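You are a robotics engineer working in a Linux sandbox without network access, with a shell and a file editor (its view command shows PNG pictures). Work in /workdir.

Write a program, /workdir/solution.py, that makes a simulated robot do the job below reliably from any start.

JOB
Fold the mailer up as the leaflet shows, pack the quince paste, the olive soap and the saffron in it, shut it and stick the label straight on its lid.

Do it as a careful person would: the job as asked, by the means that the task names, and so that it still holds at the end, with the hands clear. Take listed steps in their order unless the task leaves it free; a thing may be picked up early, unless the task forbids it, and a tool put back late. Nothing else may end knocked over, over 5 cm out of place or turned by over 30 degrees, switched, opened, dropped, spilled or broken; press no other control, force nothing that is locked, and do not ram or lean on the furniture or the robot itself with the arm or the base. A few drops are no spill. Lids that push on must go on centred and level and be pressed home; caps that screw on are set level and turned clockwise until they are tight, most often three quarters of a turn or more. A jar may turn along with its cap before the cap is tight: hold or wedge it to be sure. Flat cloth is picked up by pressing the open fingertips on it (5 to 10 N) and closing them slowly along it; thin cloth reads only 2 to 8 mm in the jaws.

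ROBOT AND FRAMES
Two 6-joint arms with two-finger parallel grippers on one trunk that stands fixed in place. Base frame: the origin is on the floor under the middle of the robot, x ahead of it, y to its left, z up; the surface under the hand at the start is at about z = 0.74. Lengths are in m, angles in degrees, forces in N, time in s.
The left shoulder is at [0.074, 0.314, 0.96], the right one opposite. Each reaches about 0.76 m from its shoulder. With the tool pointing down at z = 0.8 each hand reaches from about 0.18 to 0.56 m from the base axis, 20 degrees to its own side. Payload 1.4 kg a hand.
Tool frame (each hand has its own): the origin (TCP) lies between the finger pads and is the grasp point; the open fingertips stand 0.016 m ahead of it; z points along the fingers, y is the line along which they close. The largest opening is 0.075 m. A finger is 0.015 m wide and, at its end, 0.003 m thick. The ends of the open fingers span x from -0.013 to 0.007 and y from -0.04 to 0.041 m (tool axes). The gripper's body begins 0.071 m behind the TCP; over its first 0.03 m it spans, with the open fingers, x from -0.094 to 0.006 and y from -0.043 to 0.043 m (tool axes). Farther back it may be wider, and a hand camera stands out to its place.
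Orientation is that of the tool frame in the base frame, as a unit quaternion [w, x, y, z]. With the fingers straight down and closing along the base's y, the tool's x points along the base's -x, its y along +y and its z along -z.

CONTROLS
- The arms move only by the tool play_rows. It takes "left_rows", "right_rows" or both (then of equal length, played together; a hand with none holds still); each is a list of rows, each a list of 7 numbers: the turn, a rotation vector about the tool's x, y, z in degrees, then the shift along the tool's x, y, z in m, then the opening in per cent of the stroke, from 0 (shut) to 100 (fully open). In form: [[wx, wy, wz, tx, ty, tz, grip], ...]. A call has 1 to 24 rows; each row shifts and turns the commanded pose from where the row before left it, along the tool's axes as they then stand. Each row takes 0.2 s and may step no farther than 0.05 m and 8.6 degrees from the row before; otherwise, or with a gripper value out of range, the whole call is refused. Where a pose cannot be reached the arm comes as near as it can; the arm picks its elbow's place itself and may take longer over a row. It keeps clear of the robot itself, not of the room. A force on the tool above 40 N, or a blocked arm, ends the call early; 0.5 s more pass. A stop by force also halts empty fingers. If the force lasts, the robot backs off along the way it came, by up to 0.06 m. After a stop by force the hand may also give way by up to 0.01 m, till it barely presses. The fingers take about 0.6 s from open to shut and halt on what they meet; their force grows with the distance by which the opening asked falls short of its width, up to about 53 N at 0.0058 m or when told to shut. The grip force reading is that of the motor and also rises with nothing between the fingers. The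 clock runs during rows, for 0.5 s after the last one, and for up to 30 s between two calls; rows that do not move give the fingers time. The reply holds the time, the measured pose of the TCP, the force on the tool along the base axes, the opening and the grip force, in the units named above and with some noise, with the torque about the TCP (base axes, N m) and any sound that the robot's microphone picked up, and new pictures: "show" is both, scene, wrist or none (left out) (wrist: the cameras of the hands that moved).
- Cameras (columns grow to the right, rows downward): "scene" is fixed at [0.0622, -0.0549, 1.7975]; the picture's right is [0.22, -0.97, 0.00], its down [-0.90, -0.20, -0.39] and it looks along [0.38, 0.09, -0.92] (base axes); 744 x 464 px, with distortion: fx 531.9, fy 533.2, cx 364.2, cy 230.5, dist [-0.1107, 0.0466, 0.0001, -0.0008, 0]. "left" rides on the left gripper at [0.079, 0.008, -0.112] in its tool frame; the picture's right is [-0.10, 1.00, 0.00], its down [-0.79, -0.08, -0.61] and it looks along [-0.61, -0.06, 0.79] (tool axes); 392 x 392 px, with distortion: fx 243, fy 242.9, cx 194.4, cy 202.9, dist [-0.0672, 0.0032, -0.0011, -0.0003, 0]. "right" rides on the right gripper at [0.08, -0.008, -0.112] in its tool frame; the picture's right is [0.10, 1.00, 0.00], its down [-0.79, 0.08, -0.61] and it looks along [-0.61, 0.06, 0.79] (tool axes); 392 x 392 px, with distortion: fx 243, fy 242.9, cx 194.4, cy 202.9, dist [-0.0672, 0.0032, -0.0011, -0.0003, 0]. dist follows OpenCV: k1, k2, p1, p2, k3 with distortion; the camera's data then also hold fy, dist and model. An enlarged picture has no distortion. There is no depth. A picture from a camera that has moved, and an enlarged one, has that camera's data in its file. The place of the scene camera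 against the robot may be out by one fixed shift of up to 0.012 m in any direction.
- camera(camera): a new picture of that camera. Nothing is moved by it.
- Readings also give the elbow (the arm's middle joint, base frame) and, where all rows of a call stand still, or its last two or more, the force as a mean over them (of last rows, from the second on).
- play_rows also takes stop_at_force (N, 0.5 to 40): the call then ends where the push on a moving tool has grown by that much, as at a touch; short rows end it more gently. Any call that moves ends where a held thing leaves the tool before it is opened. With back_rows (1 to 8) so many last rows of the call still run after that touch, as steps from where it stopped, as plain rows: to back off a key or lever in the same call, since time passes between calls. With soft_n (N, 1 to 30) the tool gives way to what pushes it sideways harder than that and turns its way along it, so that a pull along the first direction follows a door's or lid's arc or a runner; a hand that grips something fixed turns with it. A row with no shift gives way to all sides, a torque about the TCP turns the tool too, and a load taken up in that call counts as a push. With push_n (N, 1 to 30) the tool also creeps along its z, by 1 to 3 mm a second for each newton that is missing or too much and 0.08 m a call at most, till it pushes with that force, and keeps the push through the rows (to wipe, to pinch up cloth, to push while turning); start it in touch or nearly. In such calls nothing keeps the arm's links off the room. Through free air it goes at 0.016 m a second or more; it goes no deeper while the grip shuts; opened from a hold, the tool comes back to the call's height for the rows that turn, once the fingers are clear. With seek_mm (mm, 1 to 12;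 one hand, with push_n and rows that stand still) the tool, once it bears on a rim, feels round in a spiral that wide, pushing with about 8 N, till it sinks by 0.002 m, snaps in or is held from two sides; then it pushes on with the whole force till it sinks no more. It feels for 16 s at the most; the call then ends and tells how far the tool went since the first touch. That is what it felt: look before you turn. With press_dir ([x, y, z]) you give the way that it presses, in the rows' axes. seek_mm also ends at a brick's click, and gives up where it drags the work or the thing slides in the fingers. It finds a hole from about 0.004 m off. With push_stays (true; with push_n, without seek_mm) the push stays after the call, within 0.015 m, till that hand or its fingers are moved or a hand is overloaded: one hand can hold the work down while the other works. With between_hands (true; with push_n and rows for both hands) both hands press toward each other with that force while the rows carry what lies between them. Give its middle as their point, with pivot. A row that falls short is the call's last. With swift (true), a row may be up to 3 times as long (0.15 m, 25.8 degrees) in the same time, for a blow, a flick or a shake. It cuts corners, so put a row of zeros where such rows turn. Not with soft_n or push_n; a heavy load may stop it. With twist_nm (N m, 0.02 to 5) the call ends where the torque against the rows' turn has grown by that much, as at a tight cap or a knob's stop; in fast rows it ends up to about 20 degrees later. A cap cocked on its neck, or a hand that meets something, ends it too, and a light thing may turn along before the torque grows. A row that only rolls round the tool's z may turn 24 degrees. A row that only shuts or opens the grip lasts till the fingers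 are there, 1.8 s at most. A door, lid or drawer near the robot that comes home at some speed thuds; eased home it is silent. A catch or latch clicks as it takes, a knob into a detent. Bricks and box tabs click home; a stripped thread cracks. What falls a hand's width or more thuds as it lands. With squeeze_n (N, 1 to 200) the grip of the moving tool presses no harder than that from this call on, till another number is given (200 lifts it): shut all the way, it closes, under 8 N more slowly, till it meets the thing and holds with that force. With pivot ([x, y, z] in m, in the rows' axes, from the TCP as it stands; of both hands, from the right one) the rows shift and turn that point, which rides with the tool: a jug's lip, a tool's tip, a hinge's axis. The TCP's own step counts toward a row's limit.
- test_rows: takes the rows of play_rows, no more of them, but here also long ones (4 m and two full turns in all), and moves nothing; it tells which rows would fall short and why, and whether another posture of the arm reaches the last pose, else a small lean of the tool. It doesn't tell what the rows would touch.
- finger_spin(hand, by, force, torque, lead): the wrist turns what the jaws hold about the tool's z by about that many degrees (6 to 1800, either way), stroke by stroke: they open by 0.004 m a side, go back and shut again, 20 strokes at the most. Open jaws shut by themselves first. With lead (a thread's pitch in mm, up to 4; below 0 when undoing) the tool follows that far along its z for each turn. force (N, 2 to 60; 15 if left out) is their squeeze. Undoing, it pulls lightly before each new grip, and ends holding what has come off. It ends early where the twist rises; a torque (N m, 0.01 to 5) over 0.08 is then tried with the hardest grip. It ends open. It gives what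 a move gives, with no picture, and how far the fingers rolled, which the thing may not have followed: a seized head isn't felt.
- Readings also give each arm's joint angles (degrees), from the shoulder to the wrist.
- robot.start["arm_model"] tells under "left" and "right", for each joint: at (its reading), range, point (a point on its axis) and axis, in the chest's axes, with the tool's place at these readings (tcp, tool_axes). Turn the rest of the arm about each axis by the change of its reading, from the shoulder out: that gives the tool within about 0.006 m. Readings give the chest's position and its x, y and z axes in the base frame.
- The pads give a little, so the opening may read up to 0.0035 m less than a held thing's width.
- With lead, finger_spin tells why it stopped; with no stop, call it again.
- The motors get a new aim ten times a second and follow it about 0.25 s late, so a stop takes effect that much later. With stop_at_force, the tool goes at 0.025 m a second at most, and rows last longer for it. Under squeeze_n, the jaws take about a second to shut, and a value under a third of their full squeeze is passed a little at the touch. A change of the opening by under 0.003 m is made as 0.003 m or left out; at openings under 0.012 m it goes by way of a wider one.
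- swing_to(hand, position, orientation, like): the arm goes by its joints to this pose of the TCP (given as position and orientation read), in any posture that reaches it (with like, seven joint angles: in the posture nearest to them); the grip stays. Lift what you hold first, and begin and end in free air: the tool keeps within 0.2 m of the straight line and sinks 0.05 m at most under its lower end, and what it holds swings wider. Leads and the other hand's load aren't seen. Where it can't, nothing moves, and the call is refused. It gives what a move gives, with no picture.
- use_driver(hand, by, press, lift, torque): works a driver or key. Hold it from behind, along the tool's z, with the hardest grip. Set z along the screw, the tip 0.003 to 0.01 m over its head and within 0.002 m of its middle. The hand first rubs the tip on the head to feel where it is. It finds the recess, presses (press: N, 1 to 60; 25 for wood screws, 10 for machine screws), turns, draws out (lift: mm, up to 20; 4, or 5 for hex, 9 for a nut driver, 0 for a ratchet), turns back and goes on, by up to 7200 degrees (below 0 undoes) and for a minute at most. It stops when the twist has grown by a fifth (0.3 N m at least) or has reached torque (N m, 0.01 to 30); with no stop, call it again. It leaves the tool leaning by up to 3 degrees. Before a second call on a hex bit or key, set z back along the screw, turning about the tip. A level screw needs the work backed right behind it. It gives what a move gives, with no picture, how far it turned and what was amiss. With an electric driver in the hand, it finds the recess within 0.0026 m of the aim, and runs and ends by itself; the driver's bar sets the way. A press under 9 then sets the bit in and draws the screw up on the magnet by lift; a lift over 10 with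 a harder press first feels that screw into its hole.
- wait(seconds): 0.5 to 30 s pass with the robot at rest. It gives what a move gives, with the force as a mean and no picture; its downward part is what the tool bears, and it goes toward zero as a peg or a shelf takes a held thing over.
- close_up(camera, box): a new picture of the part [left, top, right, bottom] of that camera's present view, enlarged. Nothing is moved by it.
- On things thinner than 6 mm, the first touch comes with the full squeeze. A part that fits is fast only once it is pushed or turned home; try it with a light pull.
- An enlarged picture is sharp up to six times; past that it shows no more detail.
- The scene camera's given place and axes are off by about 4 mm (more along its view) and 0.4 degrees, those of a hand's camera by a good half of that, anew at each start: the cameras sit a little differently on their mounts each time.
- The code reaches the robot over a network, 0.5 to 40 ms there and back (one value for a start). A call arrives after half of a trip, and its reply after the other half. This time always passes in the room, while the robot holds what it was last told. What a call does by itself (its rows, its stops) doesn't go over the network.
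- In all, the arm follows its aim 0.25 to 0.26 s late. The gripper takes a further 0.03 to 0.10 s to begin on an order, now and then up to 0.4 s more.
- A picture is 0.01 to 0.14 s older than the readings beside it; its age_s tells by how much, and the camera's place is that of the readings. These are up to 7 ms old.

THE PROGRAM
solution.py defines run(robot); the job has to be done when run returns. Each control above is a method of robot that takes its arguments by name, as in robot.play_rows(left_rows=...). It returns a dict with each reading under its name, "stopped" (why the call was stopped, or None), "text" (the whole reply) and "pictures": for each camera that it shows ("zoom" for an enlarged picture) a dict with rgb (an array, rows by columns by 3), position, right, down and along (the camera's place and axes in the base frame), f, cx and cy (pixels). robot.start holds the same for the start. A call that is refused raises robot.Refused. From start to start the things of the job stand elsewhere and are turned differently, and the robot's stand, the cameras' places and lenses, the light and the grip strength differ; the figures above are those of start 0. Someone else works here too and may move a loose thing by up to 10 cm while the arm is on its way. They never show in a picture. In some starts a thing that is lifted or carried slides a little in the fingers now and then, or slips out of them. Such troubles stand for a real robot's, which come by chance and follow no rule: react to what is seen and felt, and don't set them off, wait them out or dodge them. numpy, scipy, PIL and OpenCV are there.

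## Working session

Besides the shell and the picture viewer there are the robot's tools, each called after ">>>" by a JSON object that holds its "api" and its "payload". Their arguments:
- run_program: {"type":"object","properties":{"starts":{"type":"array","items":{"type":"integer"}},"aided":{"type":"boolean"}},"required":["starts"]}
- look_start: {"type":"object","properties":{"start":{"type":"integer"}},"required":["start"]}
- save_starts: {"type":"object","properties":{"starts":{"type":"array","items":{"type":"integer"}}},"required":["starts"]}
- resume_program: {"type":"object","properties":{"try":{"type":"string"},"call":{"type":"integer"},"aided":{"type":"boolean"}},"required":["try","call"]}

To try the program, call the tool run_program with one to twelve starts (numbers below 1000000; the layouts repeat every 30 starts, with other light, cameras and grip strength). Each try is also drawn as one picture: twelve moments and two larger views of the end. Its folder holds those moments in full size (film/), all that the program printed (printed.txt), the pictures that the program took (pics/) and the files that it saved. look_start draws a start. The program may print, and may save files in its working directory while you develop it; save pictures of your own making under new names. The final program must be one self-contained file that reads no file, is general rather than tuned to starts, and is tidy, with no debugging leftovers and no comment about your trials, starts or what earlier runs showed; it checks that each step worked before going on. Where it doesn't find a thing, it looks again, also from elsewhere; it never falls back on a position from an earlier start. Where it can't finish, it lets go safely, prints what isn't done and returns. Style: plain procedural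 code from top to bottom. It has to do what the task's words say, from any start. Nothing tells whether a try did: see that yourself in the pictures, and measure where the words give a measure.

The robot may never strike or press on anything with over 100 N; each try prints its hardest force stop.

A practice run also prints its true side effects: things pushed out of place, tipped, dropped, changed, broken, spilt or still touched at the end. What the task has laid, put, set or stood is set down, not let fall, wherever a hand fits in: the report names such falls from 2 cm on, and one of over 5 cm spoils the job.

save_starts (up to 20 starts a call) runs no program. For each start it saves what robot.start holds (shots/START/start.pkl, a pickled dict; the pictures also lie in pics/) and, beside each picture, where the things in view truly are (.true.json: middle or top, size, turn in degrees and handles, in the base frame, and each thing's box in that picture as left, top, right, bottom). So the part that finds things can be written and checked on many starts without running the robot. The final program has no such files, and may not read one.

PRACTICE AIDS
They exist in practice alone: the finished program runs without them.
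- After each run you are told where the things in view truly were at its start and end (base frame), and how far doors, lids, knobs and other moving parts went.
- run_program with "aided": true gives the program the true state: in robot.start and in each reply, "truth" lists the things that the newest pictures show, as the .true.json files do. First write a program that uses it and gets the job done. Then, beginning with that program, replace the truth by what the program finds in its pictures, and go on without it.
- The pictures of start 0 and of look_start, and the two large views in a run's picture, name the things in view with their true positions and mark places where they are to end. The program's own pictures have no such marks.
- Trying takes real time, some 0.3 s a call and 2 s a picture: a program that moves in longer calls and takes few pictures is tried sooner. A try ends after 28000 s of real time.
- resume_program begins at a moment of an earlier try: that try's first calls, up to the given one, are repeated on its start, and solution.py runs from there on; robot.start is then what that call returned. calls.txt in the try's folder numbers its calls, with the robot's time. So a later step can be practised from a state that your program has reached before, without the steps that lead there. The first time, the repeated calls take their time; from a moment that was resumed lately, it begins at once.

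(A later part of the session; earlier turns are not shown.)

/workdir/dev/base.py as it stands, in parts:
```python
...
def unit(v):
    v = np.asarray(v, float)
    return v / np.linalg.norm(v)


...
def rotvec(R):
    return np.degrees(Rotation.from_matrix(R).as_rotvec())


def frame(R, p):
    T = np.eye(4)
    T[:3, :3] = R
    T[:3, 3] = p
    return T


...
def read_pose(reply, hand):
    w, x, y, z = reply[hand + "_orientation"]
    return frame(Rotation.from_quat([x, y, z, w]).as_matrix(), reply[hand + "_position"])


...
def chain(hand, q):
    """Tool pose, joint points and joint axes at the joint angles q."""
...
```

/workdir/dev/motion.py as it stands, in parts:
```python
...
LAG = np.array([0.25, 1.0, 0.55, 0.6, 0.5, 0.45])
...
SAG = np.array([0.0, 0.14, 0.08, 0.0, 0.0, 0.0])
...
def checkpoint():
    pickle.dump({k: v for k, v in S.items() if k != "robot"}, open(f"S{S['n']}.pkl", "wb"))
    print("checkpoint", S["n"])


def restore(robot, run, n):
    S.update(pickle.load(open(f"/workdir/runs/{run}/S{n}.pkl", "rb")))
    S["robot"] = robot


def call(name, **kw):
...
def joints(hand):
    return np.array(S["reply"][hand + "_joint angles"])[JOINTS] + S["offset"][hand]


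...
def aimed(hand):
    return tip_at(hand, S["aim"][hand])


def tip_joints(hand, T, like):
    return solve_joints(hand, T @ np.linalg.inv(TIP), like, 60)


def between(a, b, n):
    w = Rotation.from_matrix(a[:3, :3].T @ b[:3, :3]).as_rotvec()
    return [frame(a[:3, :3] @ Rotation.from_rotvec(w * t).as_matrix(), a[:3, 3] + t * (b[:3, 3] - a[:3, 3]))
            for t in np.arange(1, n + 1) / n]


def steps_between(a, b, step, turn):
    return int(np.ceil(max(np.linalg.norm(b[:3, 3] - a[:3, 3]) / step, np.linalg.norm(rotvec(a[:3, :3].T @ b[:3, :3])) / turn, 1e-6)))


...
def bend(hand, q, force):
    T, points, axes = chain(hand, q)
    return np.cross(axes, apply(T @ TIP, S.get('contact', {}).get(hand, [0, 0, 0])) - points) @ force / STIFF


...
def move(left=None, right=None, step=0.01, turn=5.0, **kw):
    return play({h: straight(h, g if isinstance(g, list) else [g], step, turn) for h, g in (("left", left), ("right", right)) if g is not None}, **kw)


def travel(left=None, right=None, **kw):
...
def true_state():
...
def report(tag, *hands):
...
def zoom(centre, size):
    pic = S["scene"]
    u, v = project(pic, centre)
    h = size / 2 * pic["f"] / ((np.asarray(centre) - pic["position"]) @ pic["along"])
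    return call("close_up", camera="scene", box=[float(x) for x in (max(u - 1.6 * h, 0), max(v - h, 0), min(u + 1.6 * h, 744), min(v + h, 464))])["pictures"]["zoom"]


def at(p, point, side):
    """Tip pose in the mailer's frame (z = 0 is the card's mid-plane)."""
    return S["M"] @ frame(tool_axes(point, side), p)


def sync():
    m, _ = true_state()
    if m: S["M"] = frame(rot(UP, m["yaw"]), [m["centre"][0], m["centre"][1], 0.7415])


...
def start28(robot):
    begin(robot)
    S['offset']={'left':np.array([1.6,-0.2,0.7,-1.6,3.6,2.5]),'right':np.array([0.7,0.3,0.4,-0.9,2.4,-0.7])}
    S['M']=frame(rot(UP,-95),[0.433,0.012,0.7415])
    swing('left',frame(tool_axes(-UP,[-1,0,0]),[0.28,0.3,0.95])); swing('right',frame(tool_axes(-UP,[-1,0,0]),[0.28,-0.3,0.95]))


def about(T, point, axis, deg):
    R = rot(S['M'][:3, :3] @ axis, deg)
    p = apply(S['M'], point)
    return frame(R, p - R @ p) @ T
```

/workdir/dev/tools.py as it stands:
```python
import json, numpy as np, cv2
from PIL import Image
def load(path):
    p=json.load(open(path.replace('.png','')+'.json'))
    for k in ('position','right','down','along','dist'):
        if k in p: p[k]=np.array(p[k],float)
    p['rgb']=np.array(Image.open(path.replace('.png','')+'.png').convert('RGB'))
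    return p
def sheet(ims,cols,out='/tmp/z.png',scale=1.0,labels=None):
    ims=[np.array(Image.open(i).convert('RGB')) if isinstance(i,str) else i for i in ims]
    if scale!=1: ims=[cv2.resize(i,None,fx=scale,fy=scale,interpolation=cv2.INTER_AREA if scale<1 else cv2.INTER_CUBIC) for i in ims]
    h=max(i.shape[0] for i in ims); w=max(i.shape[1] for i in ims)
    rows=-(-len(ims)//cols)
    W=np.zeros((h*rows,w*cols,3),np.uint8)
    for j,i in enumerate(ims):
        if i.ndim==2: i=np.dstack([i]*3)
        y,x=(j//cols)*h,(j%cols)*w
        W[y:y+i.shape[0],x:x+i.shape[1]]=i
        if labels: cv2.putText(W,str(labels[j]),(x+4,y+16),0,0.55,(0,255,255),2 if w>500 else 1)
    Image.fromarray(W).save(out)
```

View /workdir/start0/pics/000_scene.png

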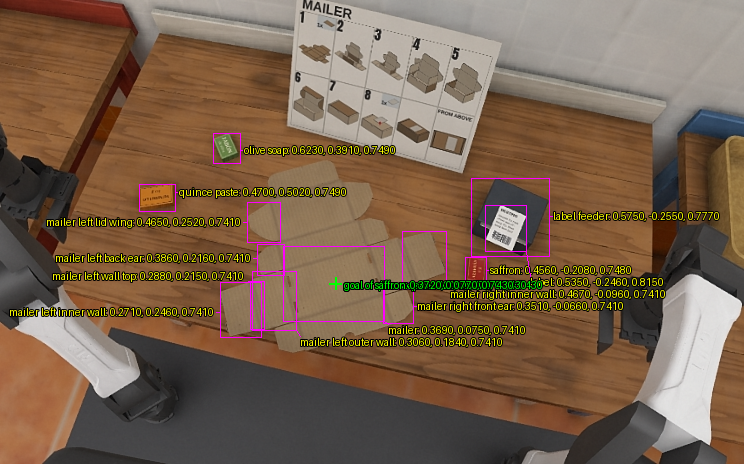

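```bash
cd /workdir && ls runs pics; ls runs/001*/pics | head -40; cat runs/016_start28/printed.txt | head -60; cat shots/0/pics/000_scene.true.json | python3 -c "
import json,sys
d=json.load(sys.stdin)
for t in (d if isinstance(d,list) else d.get('things',d)): print(t)
" | cut -c1-400
```

```text
pics:

runs:
003_start0
004_start0
005_start12
006_start28
007_start28
008_start28
009_start28
010_start28
011_start28
012_start28
013_start28
014_start28
015_start28
016_start28
6 down |r p[57, -88, -4] e[2, -3, 0] F[0, 1, 23] |M [433, 12, 741] -95 t0 
[-0.01, 0.53, 0.16]
7 squeeze |r p[57, -89, -4] e[2, -4, 0] F[1, -1, 23] |M [431, 12, 742] -95 t0 
0.0686 9.4
8 roll 10 |r p[58, -87, 1] e[4, -2, -1] F[1, -3, 21] |M [431, 12, 741] -95 t0 front:9
0.0683 7.4 [-0.18, -1.06, -0.05] [ 40.  41. 102.  32.  74. -43.] [-1. 10. -0.]
9 roll 20 |r p[58, -85, 7] e[3, -1, -1] F[0, -3, 21] |M [431, 12, 741] -95 t0 front:20
0.0663 11.8 [-0.24, -0.91, 0.0] [ 37.  47.  89.  46.  68. -46.] [-0. 20.  0.]
10 roll 30 |r p[58, -81, 12] e[3, 2, -2] F[1, -5, 21] |M [431, 12, 741] -95 t0 front:31
0.0655 8.0 [-0.19, -0.84, 0.06] [ 34.  56.  76.  60.  61. -50.] [ 1. 29.  0.]
11 roll 38 |r p[58, -74, 9] e[3, 6, -9] F[2, -3, 19] |M [432, 12, 742] -95 t0 front:12
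0.0452 0.3 [-0.11, -0.35, 0.0] [ 31.  65.  61.  73.  57. -54.] [ 2. 37.  0.]
14 open |M [432, 12, 742] -95 t0 front:12
15 up |M [432, 12, 742] -95 t0 front:12
18 hold |l p[-61, -40, -2] e[-1, 0, -3] F[-1, 1, 12] |M [432, 12, 742] -95 t0 front:12
SHORT 19 ["row 9 (row 9: the arm would meet the robot's body; short by 0.004 m and 0.0 degrees)"]
19 under |r p[52, -136, 0] e[0, 0, 0] F[-2, 0, 2] |M [432, 12, 741] -95 t0 front:12
checkpoint 19
20 fold 45 |r p[56, -103, 17] e[6, -11, -11] F[1, -2, -3] |M [438, 15, 741] -91 t0 front:23
21 released |r p[53, -131, 7] e[3, -1, -3] F[-3, 1, -2] |M [439, 15, 741] -91 t0 front:14
23 fold 70 |r p[56, -88, 26] e[6, -14, -16] F[1, -2, -4] |M [444, 17, 742] -88 t0 front:34
24 released |r p[51, -131, 8] e[1, -1, -2] F[-2, 2, -3] |M [444, 17, 741] -88 t0 front:15
26 fold 90 |r p[49, -58, 44] e[-1, 0, -2] F[3, -2, 1] |M [444, 17, 741] -88 t0 front:15
27 released |r p[50, -130, 9] e[0, 0, -1] F[-1, 1, -1] |M [444, 17, 741] -88 t0 front:11
28 waited |M [444, 17, 741] -88 t0 front:11
30 fold 110 |r p[51, -41, 42] e[1, 0, -3] F[2, -1, 2] |M [444, 17, 741] -88 t0 front:11
31 released |r p[52, -131, 8] e[2, -1, -2] F[-2, 2, -4] |M [444, 17, 741] -88 t0 front:10
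33 fold 130 |r p[51, -26, 34] e[1, -1, -3] F[3, -2, 1] |M [444, 17, 741] -88 t0 front:10
35 released |r p[52, -131, 8] e[2, -1, -2] F[-1, 1, -1] |M [444, 17, 741] -88 t0 front:10
{'name': 'mailer', 'centre': [0.369, 0.075, 0.741], 'size': [0.186, 0.108, 0.003], 'yaw': -60.0, 'tilt': 0, 'foot_top_z': [0.74, 0.743], 'box': [283, 246, 384, 321]}
{'name': 'quince paste', 'centre': [0.47, 0.502, 0.749], 'size': [0.075, 0.048, 0.018], 'yaw': 112.0, 'tilt': 0, 'foot_top_z': [0.74, 0.758], 'box': [139, 184, 175, 211]}
{'name': 'mailer inside', 'top': [0.372, 0.077, 0.743], 'size': [0.142, 0.081], 'yaw': -60.0}
{'name': 'olive soap', 'centre': [0.623, 0.391, 0.749], 'size': [0.06, 0.04, 0.018], 'yaw': -141.0, 'tilt': 0, 'foot_top_z': [0.74, 0.758], 'box': [213, 133, 240, 163]}
{'name': 'saffron', 'centre': [0.456, -0.208, 0.748], 'size': [0.052, 0.036, 0.017], 'yaw': 3.0, 'tilt': 0, 'foot_top_z': [0.74, 0.757], 'box': [465, 257, 486, 285]}
{'name': 'label', 'centre': [0.535, -0.246, 0.815], 'size': [0.056, 0.084, 0.0], 'yaw': -104.0, 'tilt': 0, 'foot_top_z': [0.814, 0.816], 'box': [485, 205, 526, 251]}
{'name': 'mailer left inner wall', 'centre': [0.271, 0.246, 0.741], 'handles': [[0.259, 0.267, 0.741]], 'moves': 'turns', 'axis': [0.87, 0.5, 0.0], 'pivot': [0.287, 0.218, 0.741], 'now': 0.0, 'shut_open': [90.0, 0.0], 'box': [220, 282, 261, 337]}
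{'name': 'label feeder', 'centre': [0.575, -0.255, 0.777], 'size': [0.12, 0.118, 0.075], 'yaw': -104.0, 'tilt': 0, 'foot_top_z': [0.74, 0.815], 'box': [471, 178, 549, 256]}
{'name': 'mailer left wall top', 'centre': [0.288, 0.215, 0.741], 'moves': 'turns', 'axis': [0.87, 0.5, 0.0], 'pivot': [0.29, 0.212, 0.741], 'now': 0.0, 'shut_open': [90.0, 0.0], 'box': [250, 281, 264, 329]}
{'name': 'mailer left lid wing', 'centre': [0.465, 0.252, 0.741], 'handles': [[0.462, 0.278, 0.741]], 'moves': 'turns', 'axis': [0.87, 0.5, 0.0], 'pivot': [0.475, 0.23, 0.741], 'now': 0.0, 'shut_open': [90.0, 0.0], 'box': [247, 202, 280, 242]}
{'name': 'mailer left back ear', 'centre': [0.386, 0.216, 0.741], 'handles': [[0.374, 0.23, 0.741]], 'moves': 'turns', 'axis': [0.87, 0.5, 0.0], 'pivot': [0.4, 0.196, 0.741], 'now': 0.0, 'shut_open': [90.0, 0.0], 'box': [257, 244, 284, 275]}
{'name': 'mailer right front ear', 'centre': [0.351, -0.066, 0.741], 'handles': [[0.364, -0.08, 0.741]], 'moves': 'turns', 'axis': [-0.87, -0.5, 0.0], 'pivot': [0.338, -0.047, 0.741], 'now': -0.0, 'shut_open': [90.0, 0.0], 'box': [383, 289, 413, 323]}
{'name': 'mailer left outer wall', 'centre': [0.306, 0.184, 0.741], 'moves': 'turns', 'axis': [0.87, 0.5, 0.0], 'pivot': [0.322, 0.156, 0.741], 'now': -0.0, 'shut_open': [90.0, 0.0], 'box': [252, 271, 296, 330]}
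{'name': 'mailer right inner wall', 'centre': [0.467, -0.096, 0.741], 'handles': [[0.479, -0.117, 0.741]], 'moves': 'turns', 'axis': [-0.87, -0.5, 0.0], 'pivot': [0.451, -0.069, 0.741], 'now': 0.0, 'shut_open': [90.0, 0.0], 'box': [402, 231, 446, 282]}ls: cannot access 'runs/001*/pics': No such file or directory
```

```bash
cd /workdir && ls runs/003_start0 runs/003_start0/pics runs/004_start0/pics runs/005_start12/pics | head -100
```

```text
runs/003_start0:
calls.txt
film
film.png
pics
printed.txt
solution.py
z_a.png
z_b.png
z_c.png
z_d.png
z_e.png
z_f.png

runs/003_start0/pics:
000_left.json
000_left.png
000_right.json
000_right.png
000_scene.json
000_scene.png
001_zoom.json
001_zoom.png
002_zoom.json
002_zoom.png
003_zoom.json
003_zoom.png
004_zoom.json
004_zoom.png
005_zoom.json
005_zoom.png
006_zoom.json
006_zoom.png

runs/004_start0/pics:
000_left.json
000_left.png
000_right.json
000_right.png
000_scene.json
000_scene.png
027_zoom.json
027_zoom.png
028_zoom.json
028_zoom.png
029_zoom.json
029_zoom.png
030_zoom.json
030_zoom.png
031_zoom.json
031_zoom.png
032_zoom.json
032_zoom.png

runs/005_start12/pics:
000_left.json
000_left.png
000_right.json
000_right.png
000_scene.json
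000_scene.png
006_zoom.json
006_zoom.png
007_left.json
007_left.png
011_zoom.json
011_zoom.png
012_left.json
012_left.png
015_zoom.json
015_zoom.png
016_left.json
016_left.png
020_zoom.json
020_zoom.png
021_left.json
021_left.png
```

```bash
cd /workdir && python3 -c "
import sys; sys.path.insert(0,'dev')
from tools import *
sheet(['runs/003_start0/pics/00%d_zoom.png'%i for i in range(1,7)],2,scale=1.0)
"
```

```text
(no output)
```

View /tmp/z.png

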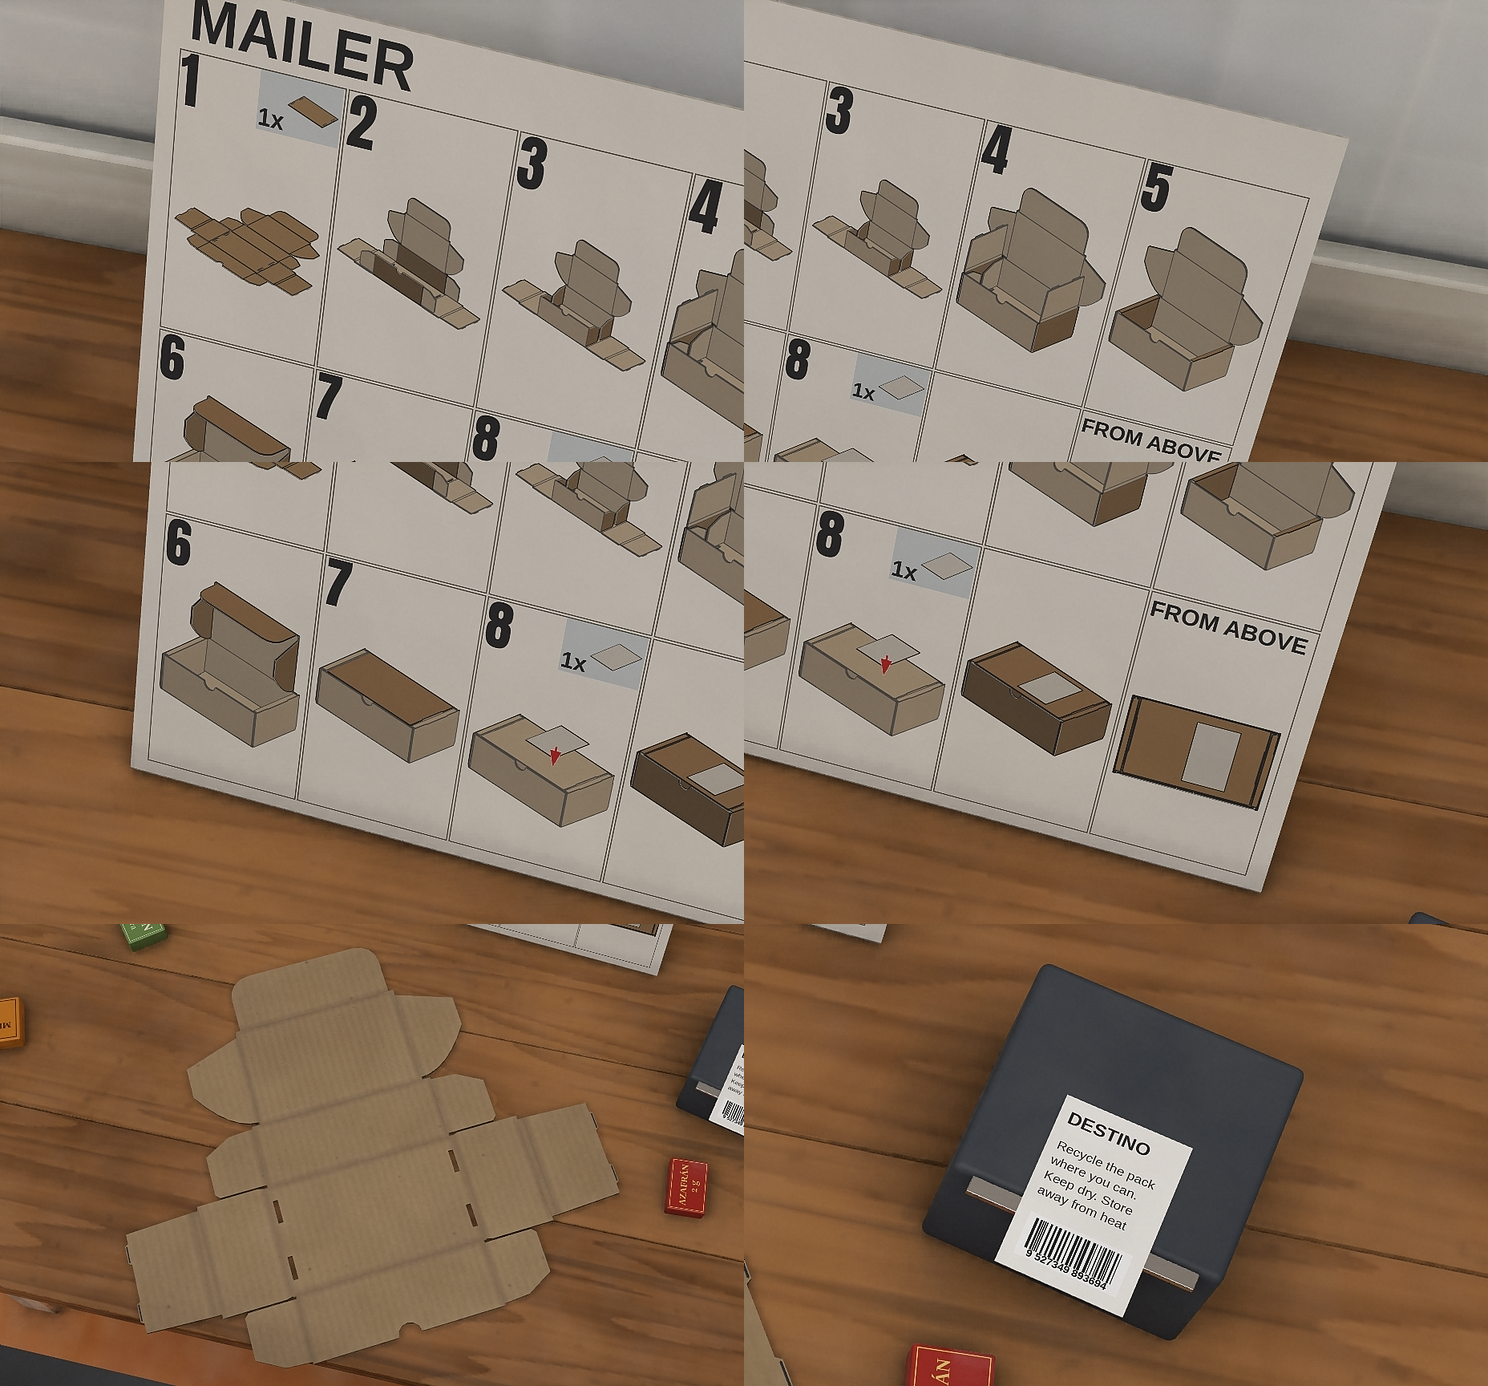

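```bash
cd /workdir && cat > solution.py <<'EOF'
import sys
sys.path.insert(0,'/workdir/dev')
from motion import *
def run(robot):
    start28(robot)
    L=0.0643
    def g(gap,z,y0=-0.050):
        return at([0.03,y0-gap/2,z],[-0.15,0.04,-1],[1,0,0])
    travel(right=g(0.075,0.04)); zoom(S['M'][:3,3],0.3)
    sg=np.sign(g(0.075,0)[:3,1]@S['M'][:3,1])
    for stage,amax in enumerate((36,40,30)):
        th=true_state()[1].get('front',0); sync()
        w=L*np.cos(np.radians(th))+0.004
        if th>48: break
        gap=min(0.075,w+0.008)
        T=g(gap,-0.003,-0.050+(gap-w)/2); T2=T.copy(); T2[2,3]+=0.03+L*np.sin(np.radians(th))
        move(right=T2,grip={'right':gap/0.075*100}); move(right=T); move(push={'right':[0,0,-20]}); report('down','right')
        r=move(grip={'right':0},squeeze_n=12); report('squeeze','right'); print(r['right_opening'],r['right_grasp_force'])
        S['contact']={'right':[0,sg*(r['right_opening']/2+0.002),0]}
        r=move(right=[about(T,[0,-0.05,0],[-1,0,0],a) for a in np.arange(6,amax+1,6)],turn=7); report(f'roll {amax}','right'); print(r['right_opening'],r['right_grasp_force'],r['right_ft_torque'],joints('right').round())
        zoom(S['M'][:3,3],0.3)
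        move(grip={'right':100},push={'right':[0,0,0]}); report('open'); S['contact']={}
        move(right=aimed('right')@frame(np.eye(3),[0,0,-0.05])); zoom(S['M'][:3,3],0.3); report('up')
    checkpoint()
    th=true_state()[1].get('front',0); sync()
    w=L*np.cos(np.radians(th))+0.004; gap=w+0.012
    move(right=g(gap,0.07,-0.046),grip={'right':gap/0.075*100}); move(right=g(gap,-0.002,-0.046)); move(push={'right':[0,0,-10]})
    for gp in np.linspace(gap,0.004,5)[1:]:
        r=move(right=g(gp,-0.002,-0.050),grip={'right':gp/0.075*100},squeeze_n=30,hold=1); report(f'close {gp:.3f}','right'); print(r['right_opening'],r['right_grasp_force'])
    for a in (0,15,30,45):
        T=g(0.003,0.0,-0.0525)
        r=move(right=T,grip={'right':0},hold=1)
        r=move(right=[about(T,[0,-0.054,0],[-1,0,0],b) for b in np.arange(0,a+1,5)]); report(f'over {a}','right'); print(r['right_opening'],r['right_grasp_force'],r['right_ft_torque'])
        move(right=[about(T,[0,-0.054,0],[-1,0,0],a-20)],grip={'right':40},hold=2); report('open')
        zoom(S['M'][:3,3],0.3)
    move(right=aimed('right')@frame(np.eye(3),[0,0,-0.08]),push={'right':[0,0,0]}); call('wait',seconds=20); zoom(S['M'][:3,3],0.3); report('waited')
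EOF
```

```text
(no output)
```

>>> {"api": "run_program", "payload": {"starts": [28], "aided": true}}

```text
start 28: the program crashed; ended at 18 s after 11 calls; force stops 0; side effects: none; picture: runs/017_start28/film.png
truly, at the start (base frame, m): mailer middle [0.433, 0.012, 0.741], turned -95.0 degrees; quince paste middle [0.449, 0.293, 0.749], turned 173.0 degrees; mailer inside top [0.437, 0.012, 0.743], turned -95.0 degrees; olive soap middle [0.544, 0.355, 0.749], turned -106.0 degrees; saffron middle [0.357, -0.366, 0.748], turned -146.0 degrees; label middle [0.524, -0.251, 0.815], turned -105.0 degrees; mailer left front ear middle [0.358, 0.133, 0.741], turned to -0.0 degrees (shut 90.0, open 0.0); mailer front wall middle [0.347, 0.02, 0.741], turned to 0.0 degrees (shut 90.0, open 0.0); mailer left outer wall middle [0.444, 0.138, 0.741], turned to -0.0 degrees (shut 90.0, open 0.0); mailer right front ear middle [0.338, -0.094, 0.741], turned to -0.0 degrees (shut 90.0, open 0.0); mailer left wall top middle [0.447, 0.174, 0.741], turned to 0.0 degrees (shut 90.0, open 0.0); mailer left inner wall middle [0.45, 0.209, 0.741], turned to 0.0 degrees (shut 90.0, open 0.0); mailer right outer wall middle [0.422, -0.113, 0.741], turned to -0.0 degrees (shut 90.0, open 0.0); mailer right wall top middle [0.418, -0.149, 0.741], turned to 0.0 degrees (shut 90.0, open 0.0); mailer left back ear middle [0.527, 0.118, 0.741], turned to 0.0 degrees (shut 90.0, open 0.0); mailer right inner wall middle [0.415, -0.184, 0.741], turned to 0.0 degrees (shut 90.0, open 0.0)
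truly, at the end (base frame, m): mailer middle [0.431, 0.012, 0.742], turned -95.0 degrees; quince paste middle [0.449, 0.293, 0.749], turned 173.0 degrees; mailer inside top [0.435, 0.012, 0.743], turned -95.0 degrees; olive soap middle [0.544, 0.355, 0.749], turned -106.0 degrees; saffron middle [0.357, -0.366, 0.748], turned -146.0 degrees; label middle [0.524, -0.251, 0.815], turned -105.0 degrees; mailer front wall middle [0.346, 0.02, 0.748], turned to 12.3 degrees (shut 90.0, open 0.0); mailer right front ear middle [0.337, -0.093, 0.748], turned to 0.0 degrees (shut 90.0, open 0.0); mailer right outer wall middle [0.42, -0.113, 0.742], turned to 0.1 degrees (shut 90.0, open 0.0); mailer left front ear middle [0.357, 0.133, 0.748], turned to 0.0 degrees (shut 90.0, open 0.0); mailer right wall top middle [0.417, -0.149, 0.742], turned to -0.0 degrees (shut 90.0, open 0.0); mailer back wall middle [0.517, 0.005, 0.742], turned to -0.0 degrees (shut 90.0, open 0.0); mailer left outer wall middle [0.442, 0.138, 0.742], turned to 0.1 degrees (shut 90.0, open 0.0); mailer right back ear middle [0.506, -0.109, 0.742], turned to 0.0 degrees (shut 90.0, open 0.0); mailer right inner wall middle [0.414, -0.184, 0.742], turned to 0.0 degrees (shut 90.0, open 0.0); mailer left wall top middle [0.446, 0.174, 0.742], turned to -0.0 degrees (shut 90.0, open 0.0)
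truly, parts that move: mailer left front ear turns from 90 (shut) to 0 (open) degrees: -0 at the start, -0 to -0 on the way, 0 at the end; mailer front wall turns from 90 (shut) to 0 (open) degrees: 0 at the start, 0 to 12.3 on the way, 12.3 at the end; mailer left outer wall turns from 90 (shut) to 0 (open) degrees: -0 at the start, -0 to 0.1 on the way, 0.1 at the end; mailer right front ear turns from 90 (shut) to 0 (open) degrees: -0 at the start, -0 to -0 on the way, 0 at the end; mailer left wall top turns from 90 (shut) to 0 (open) degrees: 0 at the start, 0 to 0 on the way, -0 at the end; mailer left inner wall turns from 90 (shut) to 0 (open) degrees: 0 at the start, 0 to 0 on the way, 0 at the end; mailer right outer wall turns from 90 (shut) to 0 (open) degrees: -0 at the start, -0 to 0.1 on the way, 0.1 at the end; mailer right wall top turns from 90 (shut) to 0 (open) degrees: 0 at the start, 0 to 0 on the way, -0 at the end
7 down |r p[31, -86, -5] e[1, -2, -2] F[-1, 2, 21] |M [433, 12, 742] -95 t0 
8 squeeze |r p[31, -87, -5] e[1, -3, -2] F[-1, 0, 22] |M [431, 12, 742] -95 t0 
0.0698 11.8
9 roll 36 |r p[30, -73, 10] e[0, 6, -8] F[4, -4, 19] |M [431, 12, 742] -95 t0 front:12
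0.048 0.2 [-0.12, -0.35, -0.01] [ 37.  75.  41.  84.  63. -51.]
11 open |M [431, 12, 742] -95 t0 front:12
Traceback (most recent call last):
  File "solution.py", line 23, in run
    move(right=aimed('right')@frame(np.eye(3),[0,0,-0.05])); zoom(S['M'][:3,3],0.3); report('up')
    ~~~~^^^^^^^^^^^^^^^^^^^^^^^^^^^^^^^^^^^^^^^^^^^^^^^^^^^
  File "/workdir/dev/motion.py", line 142, in move
    return play({h: straight(h, g if isinstance(g, list) else [g], step, turn) for h, g in (("left", left), ("right", right)) if g is not None}, **kw)
                    ~~~~~~~~^^^^^^^^^^^^^^^^^^^^^^^^^^^^^^^^^^^^^^^^^^^^^^^^^^
  File "/workdir/dev/motion.py", line 85, in straight
    raise ValueError(("UNREACHABLE", hand, round(miss, 4), q.round()))
ValueError: ('UNREACHABLE', 'right', np.float64(0.0136), array([ 36.,  75.,  35.,  88.,  62., -52.]))
```

```bash
cd /workdir && python3 - <<'EOF'
s=open('solution.py').read()
s=s.replace("[-0.15,0.04,-1],[1,0,0])","[-0.35,0.04,-1],[1,0,0])")
s=s.replace("for stage,amax in enumerate((36,40,30)):","for stage,amax in enumerate((30,30,30,30)):")
s=s.replace("""        move(right=aimed('right')@frame(np.eye(3),[0,0,-0.05])); zoom""","""        travel(right=g(0.075,0.09)); zoom""")
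s=s.replace("""    move(right=aimed('right')@frame(np.eye(3),[0,0,-0.08]),push={'right':[0,0,0]}); call""","""    travel(right=g(0.075,0.09),push={'right':[0,0,0]}); call""")
s=s.replace("""        r=move(right=[about(T,[0,-0.05,0],[-1,0,0],a) for a in np.arange(6,amax+1,6)],turn=7); report(f'roll {amax}','right'); print(r['right_opening'],r['right_grasp_force'],r['right_ft_torque'],joints('right').round())
""","""        for a in range(10,amax+1,10):
            r=move(right=[about(T,[0,-0.05,0],[-1,0,0],a)],turn=7); report(f'roll {a}','right'); print('   ',r['right_opening'],r['right_grasp_force'],r['right_ft_torque'],joints('right').round())
""")
open('solution.py','w').write(s)
EOF
```

```text
(no output)
```

>>> {"api": "run_program", "payload": {"starts": [28], "aided": true}}

```text
start 28: the program crashed; ended at 70 s after 49 calls; force stops 0; side effects: none; picture: runs/018_start28/film.png
truly, at the start (base frame, m): mailer middle [0.433, 0.012, 0.741], turned -95.0 degrees; quince paste middle [0.449, 0.293, 0.749], turned 173.0 degrees; mailer inside top [0.437, 0.012, 0.743], turned -95.0 degrees; olive soap middle [0.544, 0.355, 0.749], turned -106.0 degrees; saffron middle [0.357, -0.366, 0.748], turned -146.0 degrees; label middle [0.524, -0.251, 0.815], turned -105.0 degrees; mailer left front ear middle [0.358, 0.133, 0.741], turned to -0.0 degrees (shut 90.0, open 0.0); mailer front wall middle [0.347, 0.02, 0.741], turned to 0.0 degrees (shut 90.0, open 0.0); mailer left outer wall middle [0.444, 0.138, 0.741], turned to -0.0 degrees (shut 90.0, open 0.0); mailer right front ear middle [0.338, -0.094, 0.741], turned to -0.0 degrees (shut 90.0, open 0.0); mailer left wall top middle [0.447, 0.174, 0.741], turned to 0.0 degrees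 (shut 90.0, open 0.0); mailer left inner wall middle [0.45, 0.209, 0.741], turned to 0.0 degrees (shut 90.0, open 0.0); mailer right outer wall middle [0.422, -0.113, 0.741], turned to -0.0 degrees (shut 90.0, open 0.0); mailer right wall top middle [0.418, -0.149, 0.741], turned to 0.0 degrees (shut 90.0, open 0.0); mailer left back ear middle [0.527, 0.118, 0.741], turned to 0.0 degrees (shut 90.0, open 0.0); mailer right inner wall middle [0.415, -0.184, 0.741], turned to 0.0 degrees (shut 90.0, open 0.0)
truly, at the end (base frame, m): mailer middle [0.427, 0.012, 0.742], turned -95.0 degrees; quince paste middle [0.449, 0.293, 0.749], turned 173.0 degrees; mailer inside top [0.431, 0.012, 0.743], turned -95.0 degrees; olive soap middle [0.544, 0.355, 0.749], turned -106.0 degrees; saffron middle [0.357, -0.366, 0.748], turned -146.0 degrees; label middle [0.524, -0.251, 0.815], turned -105.0 degrees; mailer front wall middle [0.343, 0.02, 0.752], turned to 19.5 degrees (shut 90.0, open 0.0); mailer right front ear middle [0.334, -0.093, 0.752], turned to 0.0 degrees (shut 90.0, open 0.0); mailer right outer wall middle [0.415, -0.113, 0.742], turned to 0.1 degrees (shut 90.0, open 0.0); mailer left front ear middle [0.355, 0.133, 0.752], turned to 0.0 degrees (shut 90.0, open 0.0); mailer right wall top middle [0.412, -0.149, 0.742], turned to -0.0 degrees (shut 90.0, open 0.0); mailer back wall middle [0.513, 0.004, 0.742], turned to -0.0 degrees (shut 90.0, open 0.0); mailer left outer wall middle [0.439, 0.138, 0.742], turned to 0.1 degrees (shut 90.0, open 0.0); mailer right inner wall middle [0.409, -0.184, 0.742], turned to -0.0 degrees (shut 90.0, open 0.0); mailer right back ear middle [0.501, -0.109, 0.742], turned to 0.1 degrees (shut 90.0, open 0.0);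 mailer left wall top middle [0.442, 0.173, 0.742], turned to -0.0 degrees (shut 90.0, open 0.0)
truly, parts that move: mailer left front ear turns from 90 (shut) to 0 (open) degrees: -0 at the start, -0 to -0 on the way, 0 at the end; mailer front wall turns from 90 (shut) to 0 (open) degrees: 0 at the start, 0 to 46.8 on the way, 19.5 at the end; mailer left outer wall turns from 90 (shut) to 0 (open) degrees: -0 at the start, -0 to 0.1 on the way, 0.1 at the end; mailer right front ear turns from 90 (shut) to 0 (open) degrees: -0 at the start, -0 to -0 on the way, 0 at the end; mailer left wall top turns from 90 (shut) to 0 (open) degrees: 0 at the start, 0 to 0 on the way, -0 at the end; mailer left inner wall turns from 90 (shut) to 0 (open) degrees: 0 at the start, 0 to 0 on the way, 0 at the end; mailer right outer wall turns from 90 (shut) to 0 (open) degrees: -0 at the start, -0 to 0.1 on the way, 0.1 at the end; mailer right wall top turns from 90 (shut) to 0 (open) degrees: 0 at the start, 0 to 0 on the way, -0 at the end
, -87, -5] e[4, -4, -2] F[0, 0, 23] |M [428, 12, 742] -95 t0 front:13
0.0667 8.8
31 roll 10 |r p[33, -88, 1] e[3, -4, -2] F[0, -2, 21] |M [428, 12, 741] -95 t0 front:24
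    0.0644 10.8 [-0.15, -0.86, 0.0] [ 41.  42.  99.  31.  72. -41.]
32 roll 20 |r p[32, -84, 6] e[2, -2, -2] F[1, -3, 19] |M [428, 12, 741] -95 t0 front:34
    0.064 7.8 [-0.16, -0.83, 0.02] [ 38.  48.  88.  44.  65. -44.]
33 roll 30 |r p[33, -82, 11] e[3, -2, -3] F[2, -4, 20] |M [428, 12, 741] -95 t0 front:43
    0.0608 8.6 [-0.05, -0.71, 0.12] [ 36.  57.  74.  58.  59. -47.]
35 open |M [428, 12, 742] -95 t0 front:17
37 up |M [428, 12, 742] -95 t0 front:17
40 down |r p[34, -87, -5] e[4, -4, -2] F[0, 1, 22] |M [428, 12, 741] -95 t0 front:17
41 squeeze |r p[34, -86, -5] e[4, -4, -2] F[0, -1, 24] |M [425, 12, 741] -95 t0 front:17
0.0667 8.5
42 roll 10 |r p[32, -86, 1] e[2, -3, -2] F[1, -3, 21] |M [425, 12, 741] -95 t0 front:27
    0.0655 11.2 [-0.16, -0.87, 0.02] [ 42.  42. 100.  30.  72. -41.]
43 roll 20 |r p[32, -84, 6] e[2, -3, -2] F[-1, -1, 19] |M [427, 12, 741] -95 t0 front:37
    0.0601 8.6 [-0.2, -0.66, 0.04] [ 38.  48.  88.  44.  65. -44.]
44 roll 30 |r p[33, -81, 11] e[3, -1, -3] F[1, -3, 20] |M [427, 12, 741] -95 t0 front:47
    0.0581 14.5 [-0.09, -0.7, 0.08] [ 36.  56.  74.  58.  59. -48.]
46 open |M [427, 12, 742] -95 t0 front:20
48 up |M [427, 12, 742] -95 t0 front:20
checkpoint 48
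Traceback (most recent call last):
  File "solution.py", line 28, in run
    move(right=g(gap,0.07,-0.046),grip={'right':gap/0.075*100}); move(right=g(gap,-0.002,-0.046)); move(push={'right':[0,0,-10]})
    ~~~~^^^^^^^^^^^^^^^^^^^^^^^^^^^^^^^^^^^^^^^^^^^^^^^^^^^^^^^
  File "/workdir/dev/motion.py", line 142, in move
    return play({h: straight(h, g if isinstance(g, list) else [g], step, turn) for h, g in (("left", left), ("right", right)) if g is not None}, **kw)
  File "/workdir/dev/motion.py", line 132, in play
    r = call("play_rows", **rows, **kw)
  File "/workdir/dev/motion.py", line 35, in call
    r = getattr(S["robot"], name)(**kw)
Refused: 102.14913050296943 is not a number from 0 to 100
```

```bash
cd /workdir && grep -E "roll 30|up" runs/018_start28/printed.txt
```

```text
11 roll 30 |r p[32, -81, 13] e[2, 1, -2] F[2, -4, 19] |M [431, 12, 741] -95 t0 front:31
15 up |M [431, 12, 742] -95 t0 front:9
22 roll 30 |r p[33, -83, 12] e[3, -2, -2] F[-1, -2, 20] |M [429, 12, 741] -95 t0 front:39
26 up |M [430, 12, 742] -95 t0 front:13
33 roll 30 |r p[33, -82, 11] e[3, -2, -3] F[2, -4, 20] |M [428, 12, 741] -95 t0 front:43
37 up |M [428, 12, 742] -95 t0 front:17
44 roll 30 |r p[33, -81, 11] e[3, -1, -3] F[1, -3, 20] |M [427, 12, 741] -95 t0 front:47
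48 up |M [427, 12, 742] -95 t0 front:20
```

```bash
cd /workdir && cat > solution.py <<'EOF'
import sys
sys.path.insert(0,'/workdir/dev')
from motion import *
def run(robot):
    restore(robot,'018_start28',48); sync()
    hold=lambda z: at([-0.02,0.045,z],[0.35,-0.1,-1],[-1,0,0])
    sc=lambda y,z: at([0.03,y,z],[-0.6,0.4,-0.75],[0.3,0,1])
    sc=lambda y,z: at([0.03,y,z],[-0.6,0.4,-0.75],[1,0,0])
    travel(left=hold(0.08),right=sc(-0.14,0.06),grip={'left':0,'right':0},squeeze_n=200); move(left=hold(-0.002)); move(push={'left':[0,0,-25]}); report('hold','left')
    arc=lambda b,r=0.05: sc(-0.054-r*np.cos(np.radians(b)),r*np.sin(np.radians(b)))
    move(right=[sc(-0.135,0.002),sc(-0.108,0.002)]); report('under','right')
    b0=5
    for a in (30,60,90,110,130,150,165):
        r=move(right=[arc(b) for b in range(b0,a+1,8)]+[arc(a)],hold=2); report(f'fold {a}','right')
        if a==110:
            call('wait',seconds=20); report('held')
        if a==130: zoom(S['M'][:3,3],0.3)
        b0=max(5,a//2-25)
        move(right=[arc(b) for b in range(a,b0,-8)]+[arc(b0)],hold=2); report('released','right')
        if a in (90,150): call('wait',seconds=20); report('waited')
    zoom(S['M'][:3,3],0.3)
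EOF
```

```text
(no output)
```

>>> {"api": "resume_program", "payload": {"try": "018_start28", "call": 48, "aided": true}}

```text
start 28: the program ran to its end; ended at 186 s after 23 calls; force stops 0; side effects: parcel is still touched; picture: runs/019_start28/film.png
truly, at the start (base frame, m): mailer middle [0.433, 0.012, 0.741], turned -95.0 degrees; quince paste middle [0.449, 0.293, 0.749], turned 173.0 degrees; mailer inside top [0.437, 0.012, 0.743], turned -95.0 degrees; olive soap middle [0.544, 0.355, 0.749], turned -106.0 degrees; saffron middle [0.357, -0.366, 0.748], turned -146.0 degrees; label middle [0.524, -0.251, 0.815], turned -105.0 degrees; mailer left front ear middle [0.358, 0.133, 0.741], turned to -0.0 degrees (shut 90.0, open 0.0); mailer front wall middle [0.347, 0.02, 0.741], turned to 0.0 degrees (shut 90.0, open 0.0); mailer left outer wall middle [0.444, 0.138, 0.741], turned to -0.0 degrees (shut 90.0, open 0.0); mailer right front ear middle [0.338, -0.094, 0.741], turned to -0.0 degrees (shut 90.0, open 0.0); mailer left wall top middle [0.447, 0.174, 0.741], turned to 0.0 degrees (shut 90.0, open 0.0); mailer left inner wall middle [0.45, 0.209, 0.741], turned to 0.0 degrees (shut 90.0, open 0.0); mailer right outer wall middle [0.422, -0.113, 0.741], turned to -0.0 degrees (shut 90.0, open 0.0); mailer right wall top middle [0.418, -0.149, 0.741], turned to 0.0 degrees (shut 90.0, open 0.0); mailer left back ear middle [0.527, 0.118, 0.741], turned to 0.0 degrees (shut 90.0, open 0.0); mailer right inner wall middle [0.415, -0.184, 0.741], turned to 0.0 degrees (shut 90.0, open 0.0)
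truly, at the end (base frame, m): mailer middle [0.451, 0.009, 0.741], turned -87.0 degrees; quince paste middle [0.449, 0.293, 0.749], turned 173.0 degrees; mailer inside top [0.455, 0.009, 0.743], turned -87.0 degrees; olive soap middle [0.544, 0.355, 0.749], turned -106.0 degrees; saffron middle [0.357, -0.366, 0.748], turned -146.0 degrees; label middle [0.524, -0.251, 0.815], turned -105.0 degrees; mailer back wall middle [0.537, 0.013, 0.741], turned to 0.0 degrees (shut 90.0, open 0.0); mailer front wall middle [0.367, 0.005, 0.752], turned to 19.6 degrees (shut 90.0, open 0.0); mailer left back ear middle [0.531, 0.126, 0.742], turned to 0.1 degrees (shut 90.0, open 0.0); mailer right front ear middle [0.373, -0.109, 0.752], turned to 0.0 degrees (shut 90.0, open 0.0); mailer left outer wall middle [0.445, 0.135, 0.742], turned to 0.1 degrees (shut 90.0, open 0.0); mailer lid middle [0.622, 0.017, 0.742], turned to 0.0 degrees (shut 90.0, open 0.0); mailer left wall top middle [0.443, 0.17, 0.742], turned to -0.0 degrees (shut 90.0, open 0.0); mailer left front ear middle [0.362, 0.119, 0.752], turned to 0.0 degrees (shut 90.0, open 0.0); mailer right back ear middle [0.541, -0.101, 0.742], turned to 0.1 degrees (shut 90.0, open 0.0); mailer left lid wing middle [0.617, 0.123, 0.742], turned to 0.0 degrees (shut 90.0, open 0.0)
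truly, parts that move: mailer left front ear turns from 90 (shut) to 0 (open) degrees: -0 at the start, -0 to -0 on the way, 0 at the end; mailer front wall turns from 90 (shut) to 0 (open) degrees: 0 at the start, 0 to 46.8 on the way, 19.6 at the end; mailer left outer wall turns from 90 (shut) to 0 (open) degrees: -0 at the start, -0 to 0.1 on the way, 0.1 at the end; mailer right front ear turns from 90 (shut) to 0 (open) degrees: -0 at the start, -0 to -0 on the way, 0 at the end; mailer left wall top turns from 90 (shut) to 0 (open) degrees: 0 at the start, 0 to 0 on the way, -0 at the end; mailer left inner wall turns from 90 (shut) to 0 (open) degrees: 0 at the start, 0 to 0 on the way, 0 at the end; mailer right outer wall turns from 90 (shut) to 0 (open) degrees: -0 at the start, -0 to 0.1 on the way, 0.1 at the end; mailer right wall top turns from 90 (shut) to 0 (open) degrees: 0 at the start, 0 to 0 on the way, -0 at the end
51 hold |l p[-22, 42, -4] e[-2, -3, -2] F[-1, -1, 27] |M [427, 12, 741] -95 t0 front:20
52 under |r p[34, -134, 0] e[4, -26, -2] F[15, -19, 27] |M [427, 12, 741] -95 t0 front:20
53 fold 30 |r p[28, -110, 19] e[-2, -13, -6] F[0, -2, -3] |M [427, 12, 742] -95 t0 front:28
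54 released |r p[28, -115, 0] e[-2, -11, -4] F[1, -4, 6] |M [427, 12, 741] -95 t0 front:15
55 fold 60 |r p[29, -99, 32] e[-1, -20, -11] F[-1, -5, -3] |M [427, 12, 742] -95 t1 front:42
56 released |r p[29, -115, 0] e[-1, -11, -4] F[2, -2, 5] |M [427, 12, 741] -95 t0 front:14
57 fold 90 |r p[30, -96, 32] e[0, -42, -18] F[4, -13, 7] |M [427, 12, 741] -95 t0 front:46
58 released |r p[30, -112, 11] e[-1, -11, -6] F[0, -1, 3] |M [428, 12, 741] -95 t0 front:23
59 waited |M [428, 12, 741] -95 t0 front:23
60 fold 110 |r p[38, -95, 18] e[8, -58, -29] F[4, -12, 6] |M [438, 10, 741] -92 t0 front:31
61 held |M [439, 10, 741] -91 t0 front:31
62 released |r p[33, -101, 19] e[3, -4, -6] F[0, 1, 2] |M [439, 10, 741] -91 t0 front:24
63 fold 130 |r p[43, -87, 1] e[13, -65, -37] F[4, -13, 4] |M [451, 9, 741] -87 t0 front:5
65 released |r p[30, -94, 29] e[0, -2, -3] F[1, 0, 2] |M [451, 9, 741] -87 t0 front:20
66 fold 150 |r p[29, -12, 23] e[-1, -1, -2] F[1, -2, 1] |M [451, 9, 741] -87 t0 front:20
67 released |r p[30, -87, 36] e[0, -1, -3] F[1, 0, 3] |M [451, 9, 741] -87 t0 front:20
68 waited |M [451, 9, 741] -87 t0 front:20
69 fold 165 |r p[28, -6, 11] e[-2, -1, -2] F[1, -2, 2] |M [451, 9, 741] -87 t0 front:20
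70 released |r p[29, -81, 42] e[-1, 0, 0] F[1, 0, 2] |M [451, 9, 741] -87 t0 front:20
```

```bash
cd /workdir
python3 - <<'EOF'
s=open('/workdir/dev/motion.py').read()
s+='''

def track(hand, way, step=0.008, turn=5.0):
    """Joint path through (tip pose, force in the mailer's frame) pairs."""
    q, T, f0, path = S["aim"][hand], aimed(hand), S["push"][hand], []
    for w in way:
        goal, f = w if isinstance(w, tuple) else (w, np.zeros(3))
        f = S["M"][:3, :3] @ np.asarray(f, float)
        n = max(steps_between(T, goal, step, turn), int(np.ceil(np.linalg.norm(f - f0) / 7)))
        for i, P in enumerate(between(T, goal, n)):
            q, miss = tip_joints(hand, P, q)
            if miss > 1e-3 or q[2] < 22:
                raise ValueError(("UNREACHABLE", hand, round(miss, 4), q.round()))
            path.append((q, f0 + (f - f0) * (i + 1) / n))
        T, f0 = goal, f
    return path


def drive(paths, grip=None, hold=0, **kw):
    for h, g in (grip or {}).items():
        paths.setdefault(h, [(S["aim"][h], S["push"][h])])
        S["grip"][h] = float(np.clip(g, 0, 100))
    n = max(len(p) for p in paths.values()) + hold
    for i in range(0, n, 24):
        rows = {}
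        for h, p in paths.items():
            rows[h + "_rows"] = []
            for k in range(i, min(i + 24, n)):
                q, f = p[min(k, len(p) - 1)]
                bent = bend(h, q, f)
                dq = q + bent - S["aim"][h] - S["bent"][h]
                S["way"][h] = np.clip(S["way"][h] + dq / 0.15, -1, 1)
                T = chain(h, q + bent - S["offset"][h] - SAG + LAG * S["way"][h])[0]
                d = np.linalg.inv(S["cmd"][h]) @ T
                w, t = rotvec(d[:3, :3]), d[:3, 3]
                w, t = w * min(1, 8.5 / (np.linalg.norm(w) + 1e-9)), t * min(1, 0.049 / (np.linalg.norm(t) + 1e-9))
                rows[h + "_rows"].append([*map(float, w), *map(float, t), float(S["grip"][h])])
                S["cmd"][h] = S["cmd"][h] @ frame(Rotation.from_rotvec(np.radians(w)).as_matrix(), t)
                S["aim"][h], S["push"][h], S["bent"][h] = q, f, bent
        r = call("play_rows", **rows, **kw)
        if r["stopped"] or "out of reach" in r["text"]:
            if not r["stopped"]: print("SHORT", S["n"], [v for k, v in r.items() if "out of reach" in k])
            for h in paths:
                S["cmd"][h], S["aim"][h], S["push"][h], S["bent"][h] = read_pose(r, h), joints(h), np.zeros(3), np.zeros(6)
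            break
    return r


def go(left=None, right=None, step=0.008, turn=5.0, **kw):
    return drive({h: track(h, w if isinstance(w, list) else [w], step, turn) for h, w in (("left", left), ("right", right)) if w is not None}, **kw)
'''
open('/workdir/dev/motion.py','w').write(s)
EOF
cat > solution.py <<'EOF'
import sys
sys.path.insert(0,'/workdir/dev')
from motion import *
def run(robot):
    restore(robot,'018_start28',48); sync()
    hold=lambda z: at([-0.02,0.045,z],[0.35,-0.1,-1],[-1,0,0])
    P=unit([-0.5,0.55,-0.7])
    sc=lambda y,z: at([0.02,y,z],P,[1,0,0])
    travel(left=hold(0.08),right=sc(-0.14,0.06),grip={'left':0,'right':0},squeeze_n=200); go(left=[hold(-0.002),(hold(-0.003),[0,0,-25])]); report('hold','left')
    L=0.0643; el=np.degrees(np.arctan2(-P[2],P[1]))
    def arc(b,F=4.5):
        c,s=np.cos(np.radians(b)),np.sin(np.radians(b)); e=np.radians(max(el,b))
        y=-0.054-L*c+0.014*np.cos(e)-0.005*np.sin(e); z=L*s-0.014*np.sin(e)-0.005*np.cos(e)
        fa=np.radians(max(b,25))
        return sc(y,z),[0,F*np.sin(fa),F*np.cos(fa)]
    go(right=[sc(-0.135,0.008),arc(20,0)]); report('under','right')
    b0=20
    for a in (60,90,110,130,150,165):
        r=go(right=[arc(b,min(4.5,(b-b0+5)/6)) for b in range(b0,a,8)]+[arc(a)],hold=2); report(f'fold {a}','right')
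        if a==110:
            call('wait',seconds=20); report('held')
        if a==130: zoom(S['M'][:3,3],0.3)
        b0=max(15,a//2-15)
        go(right=[arc(b,max(0,4.5-(a-b)/7)) for b in range(a,b0,-8)]+[arc(b0,0)],hold=2); report('released','right')
        if a in (90,150): call('wait',seconds=20); report('waited')
    zoom(S['M'][:3,3],0.3)
EOF
```

```text
(no output)
```

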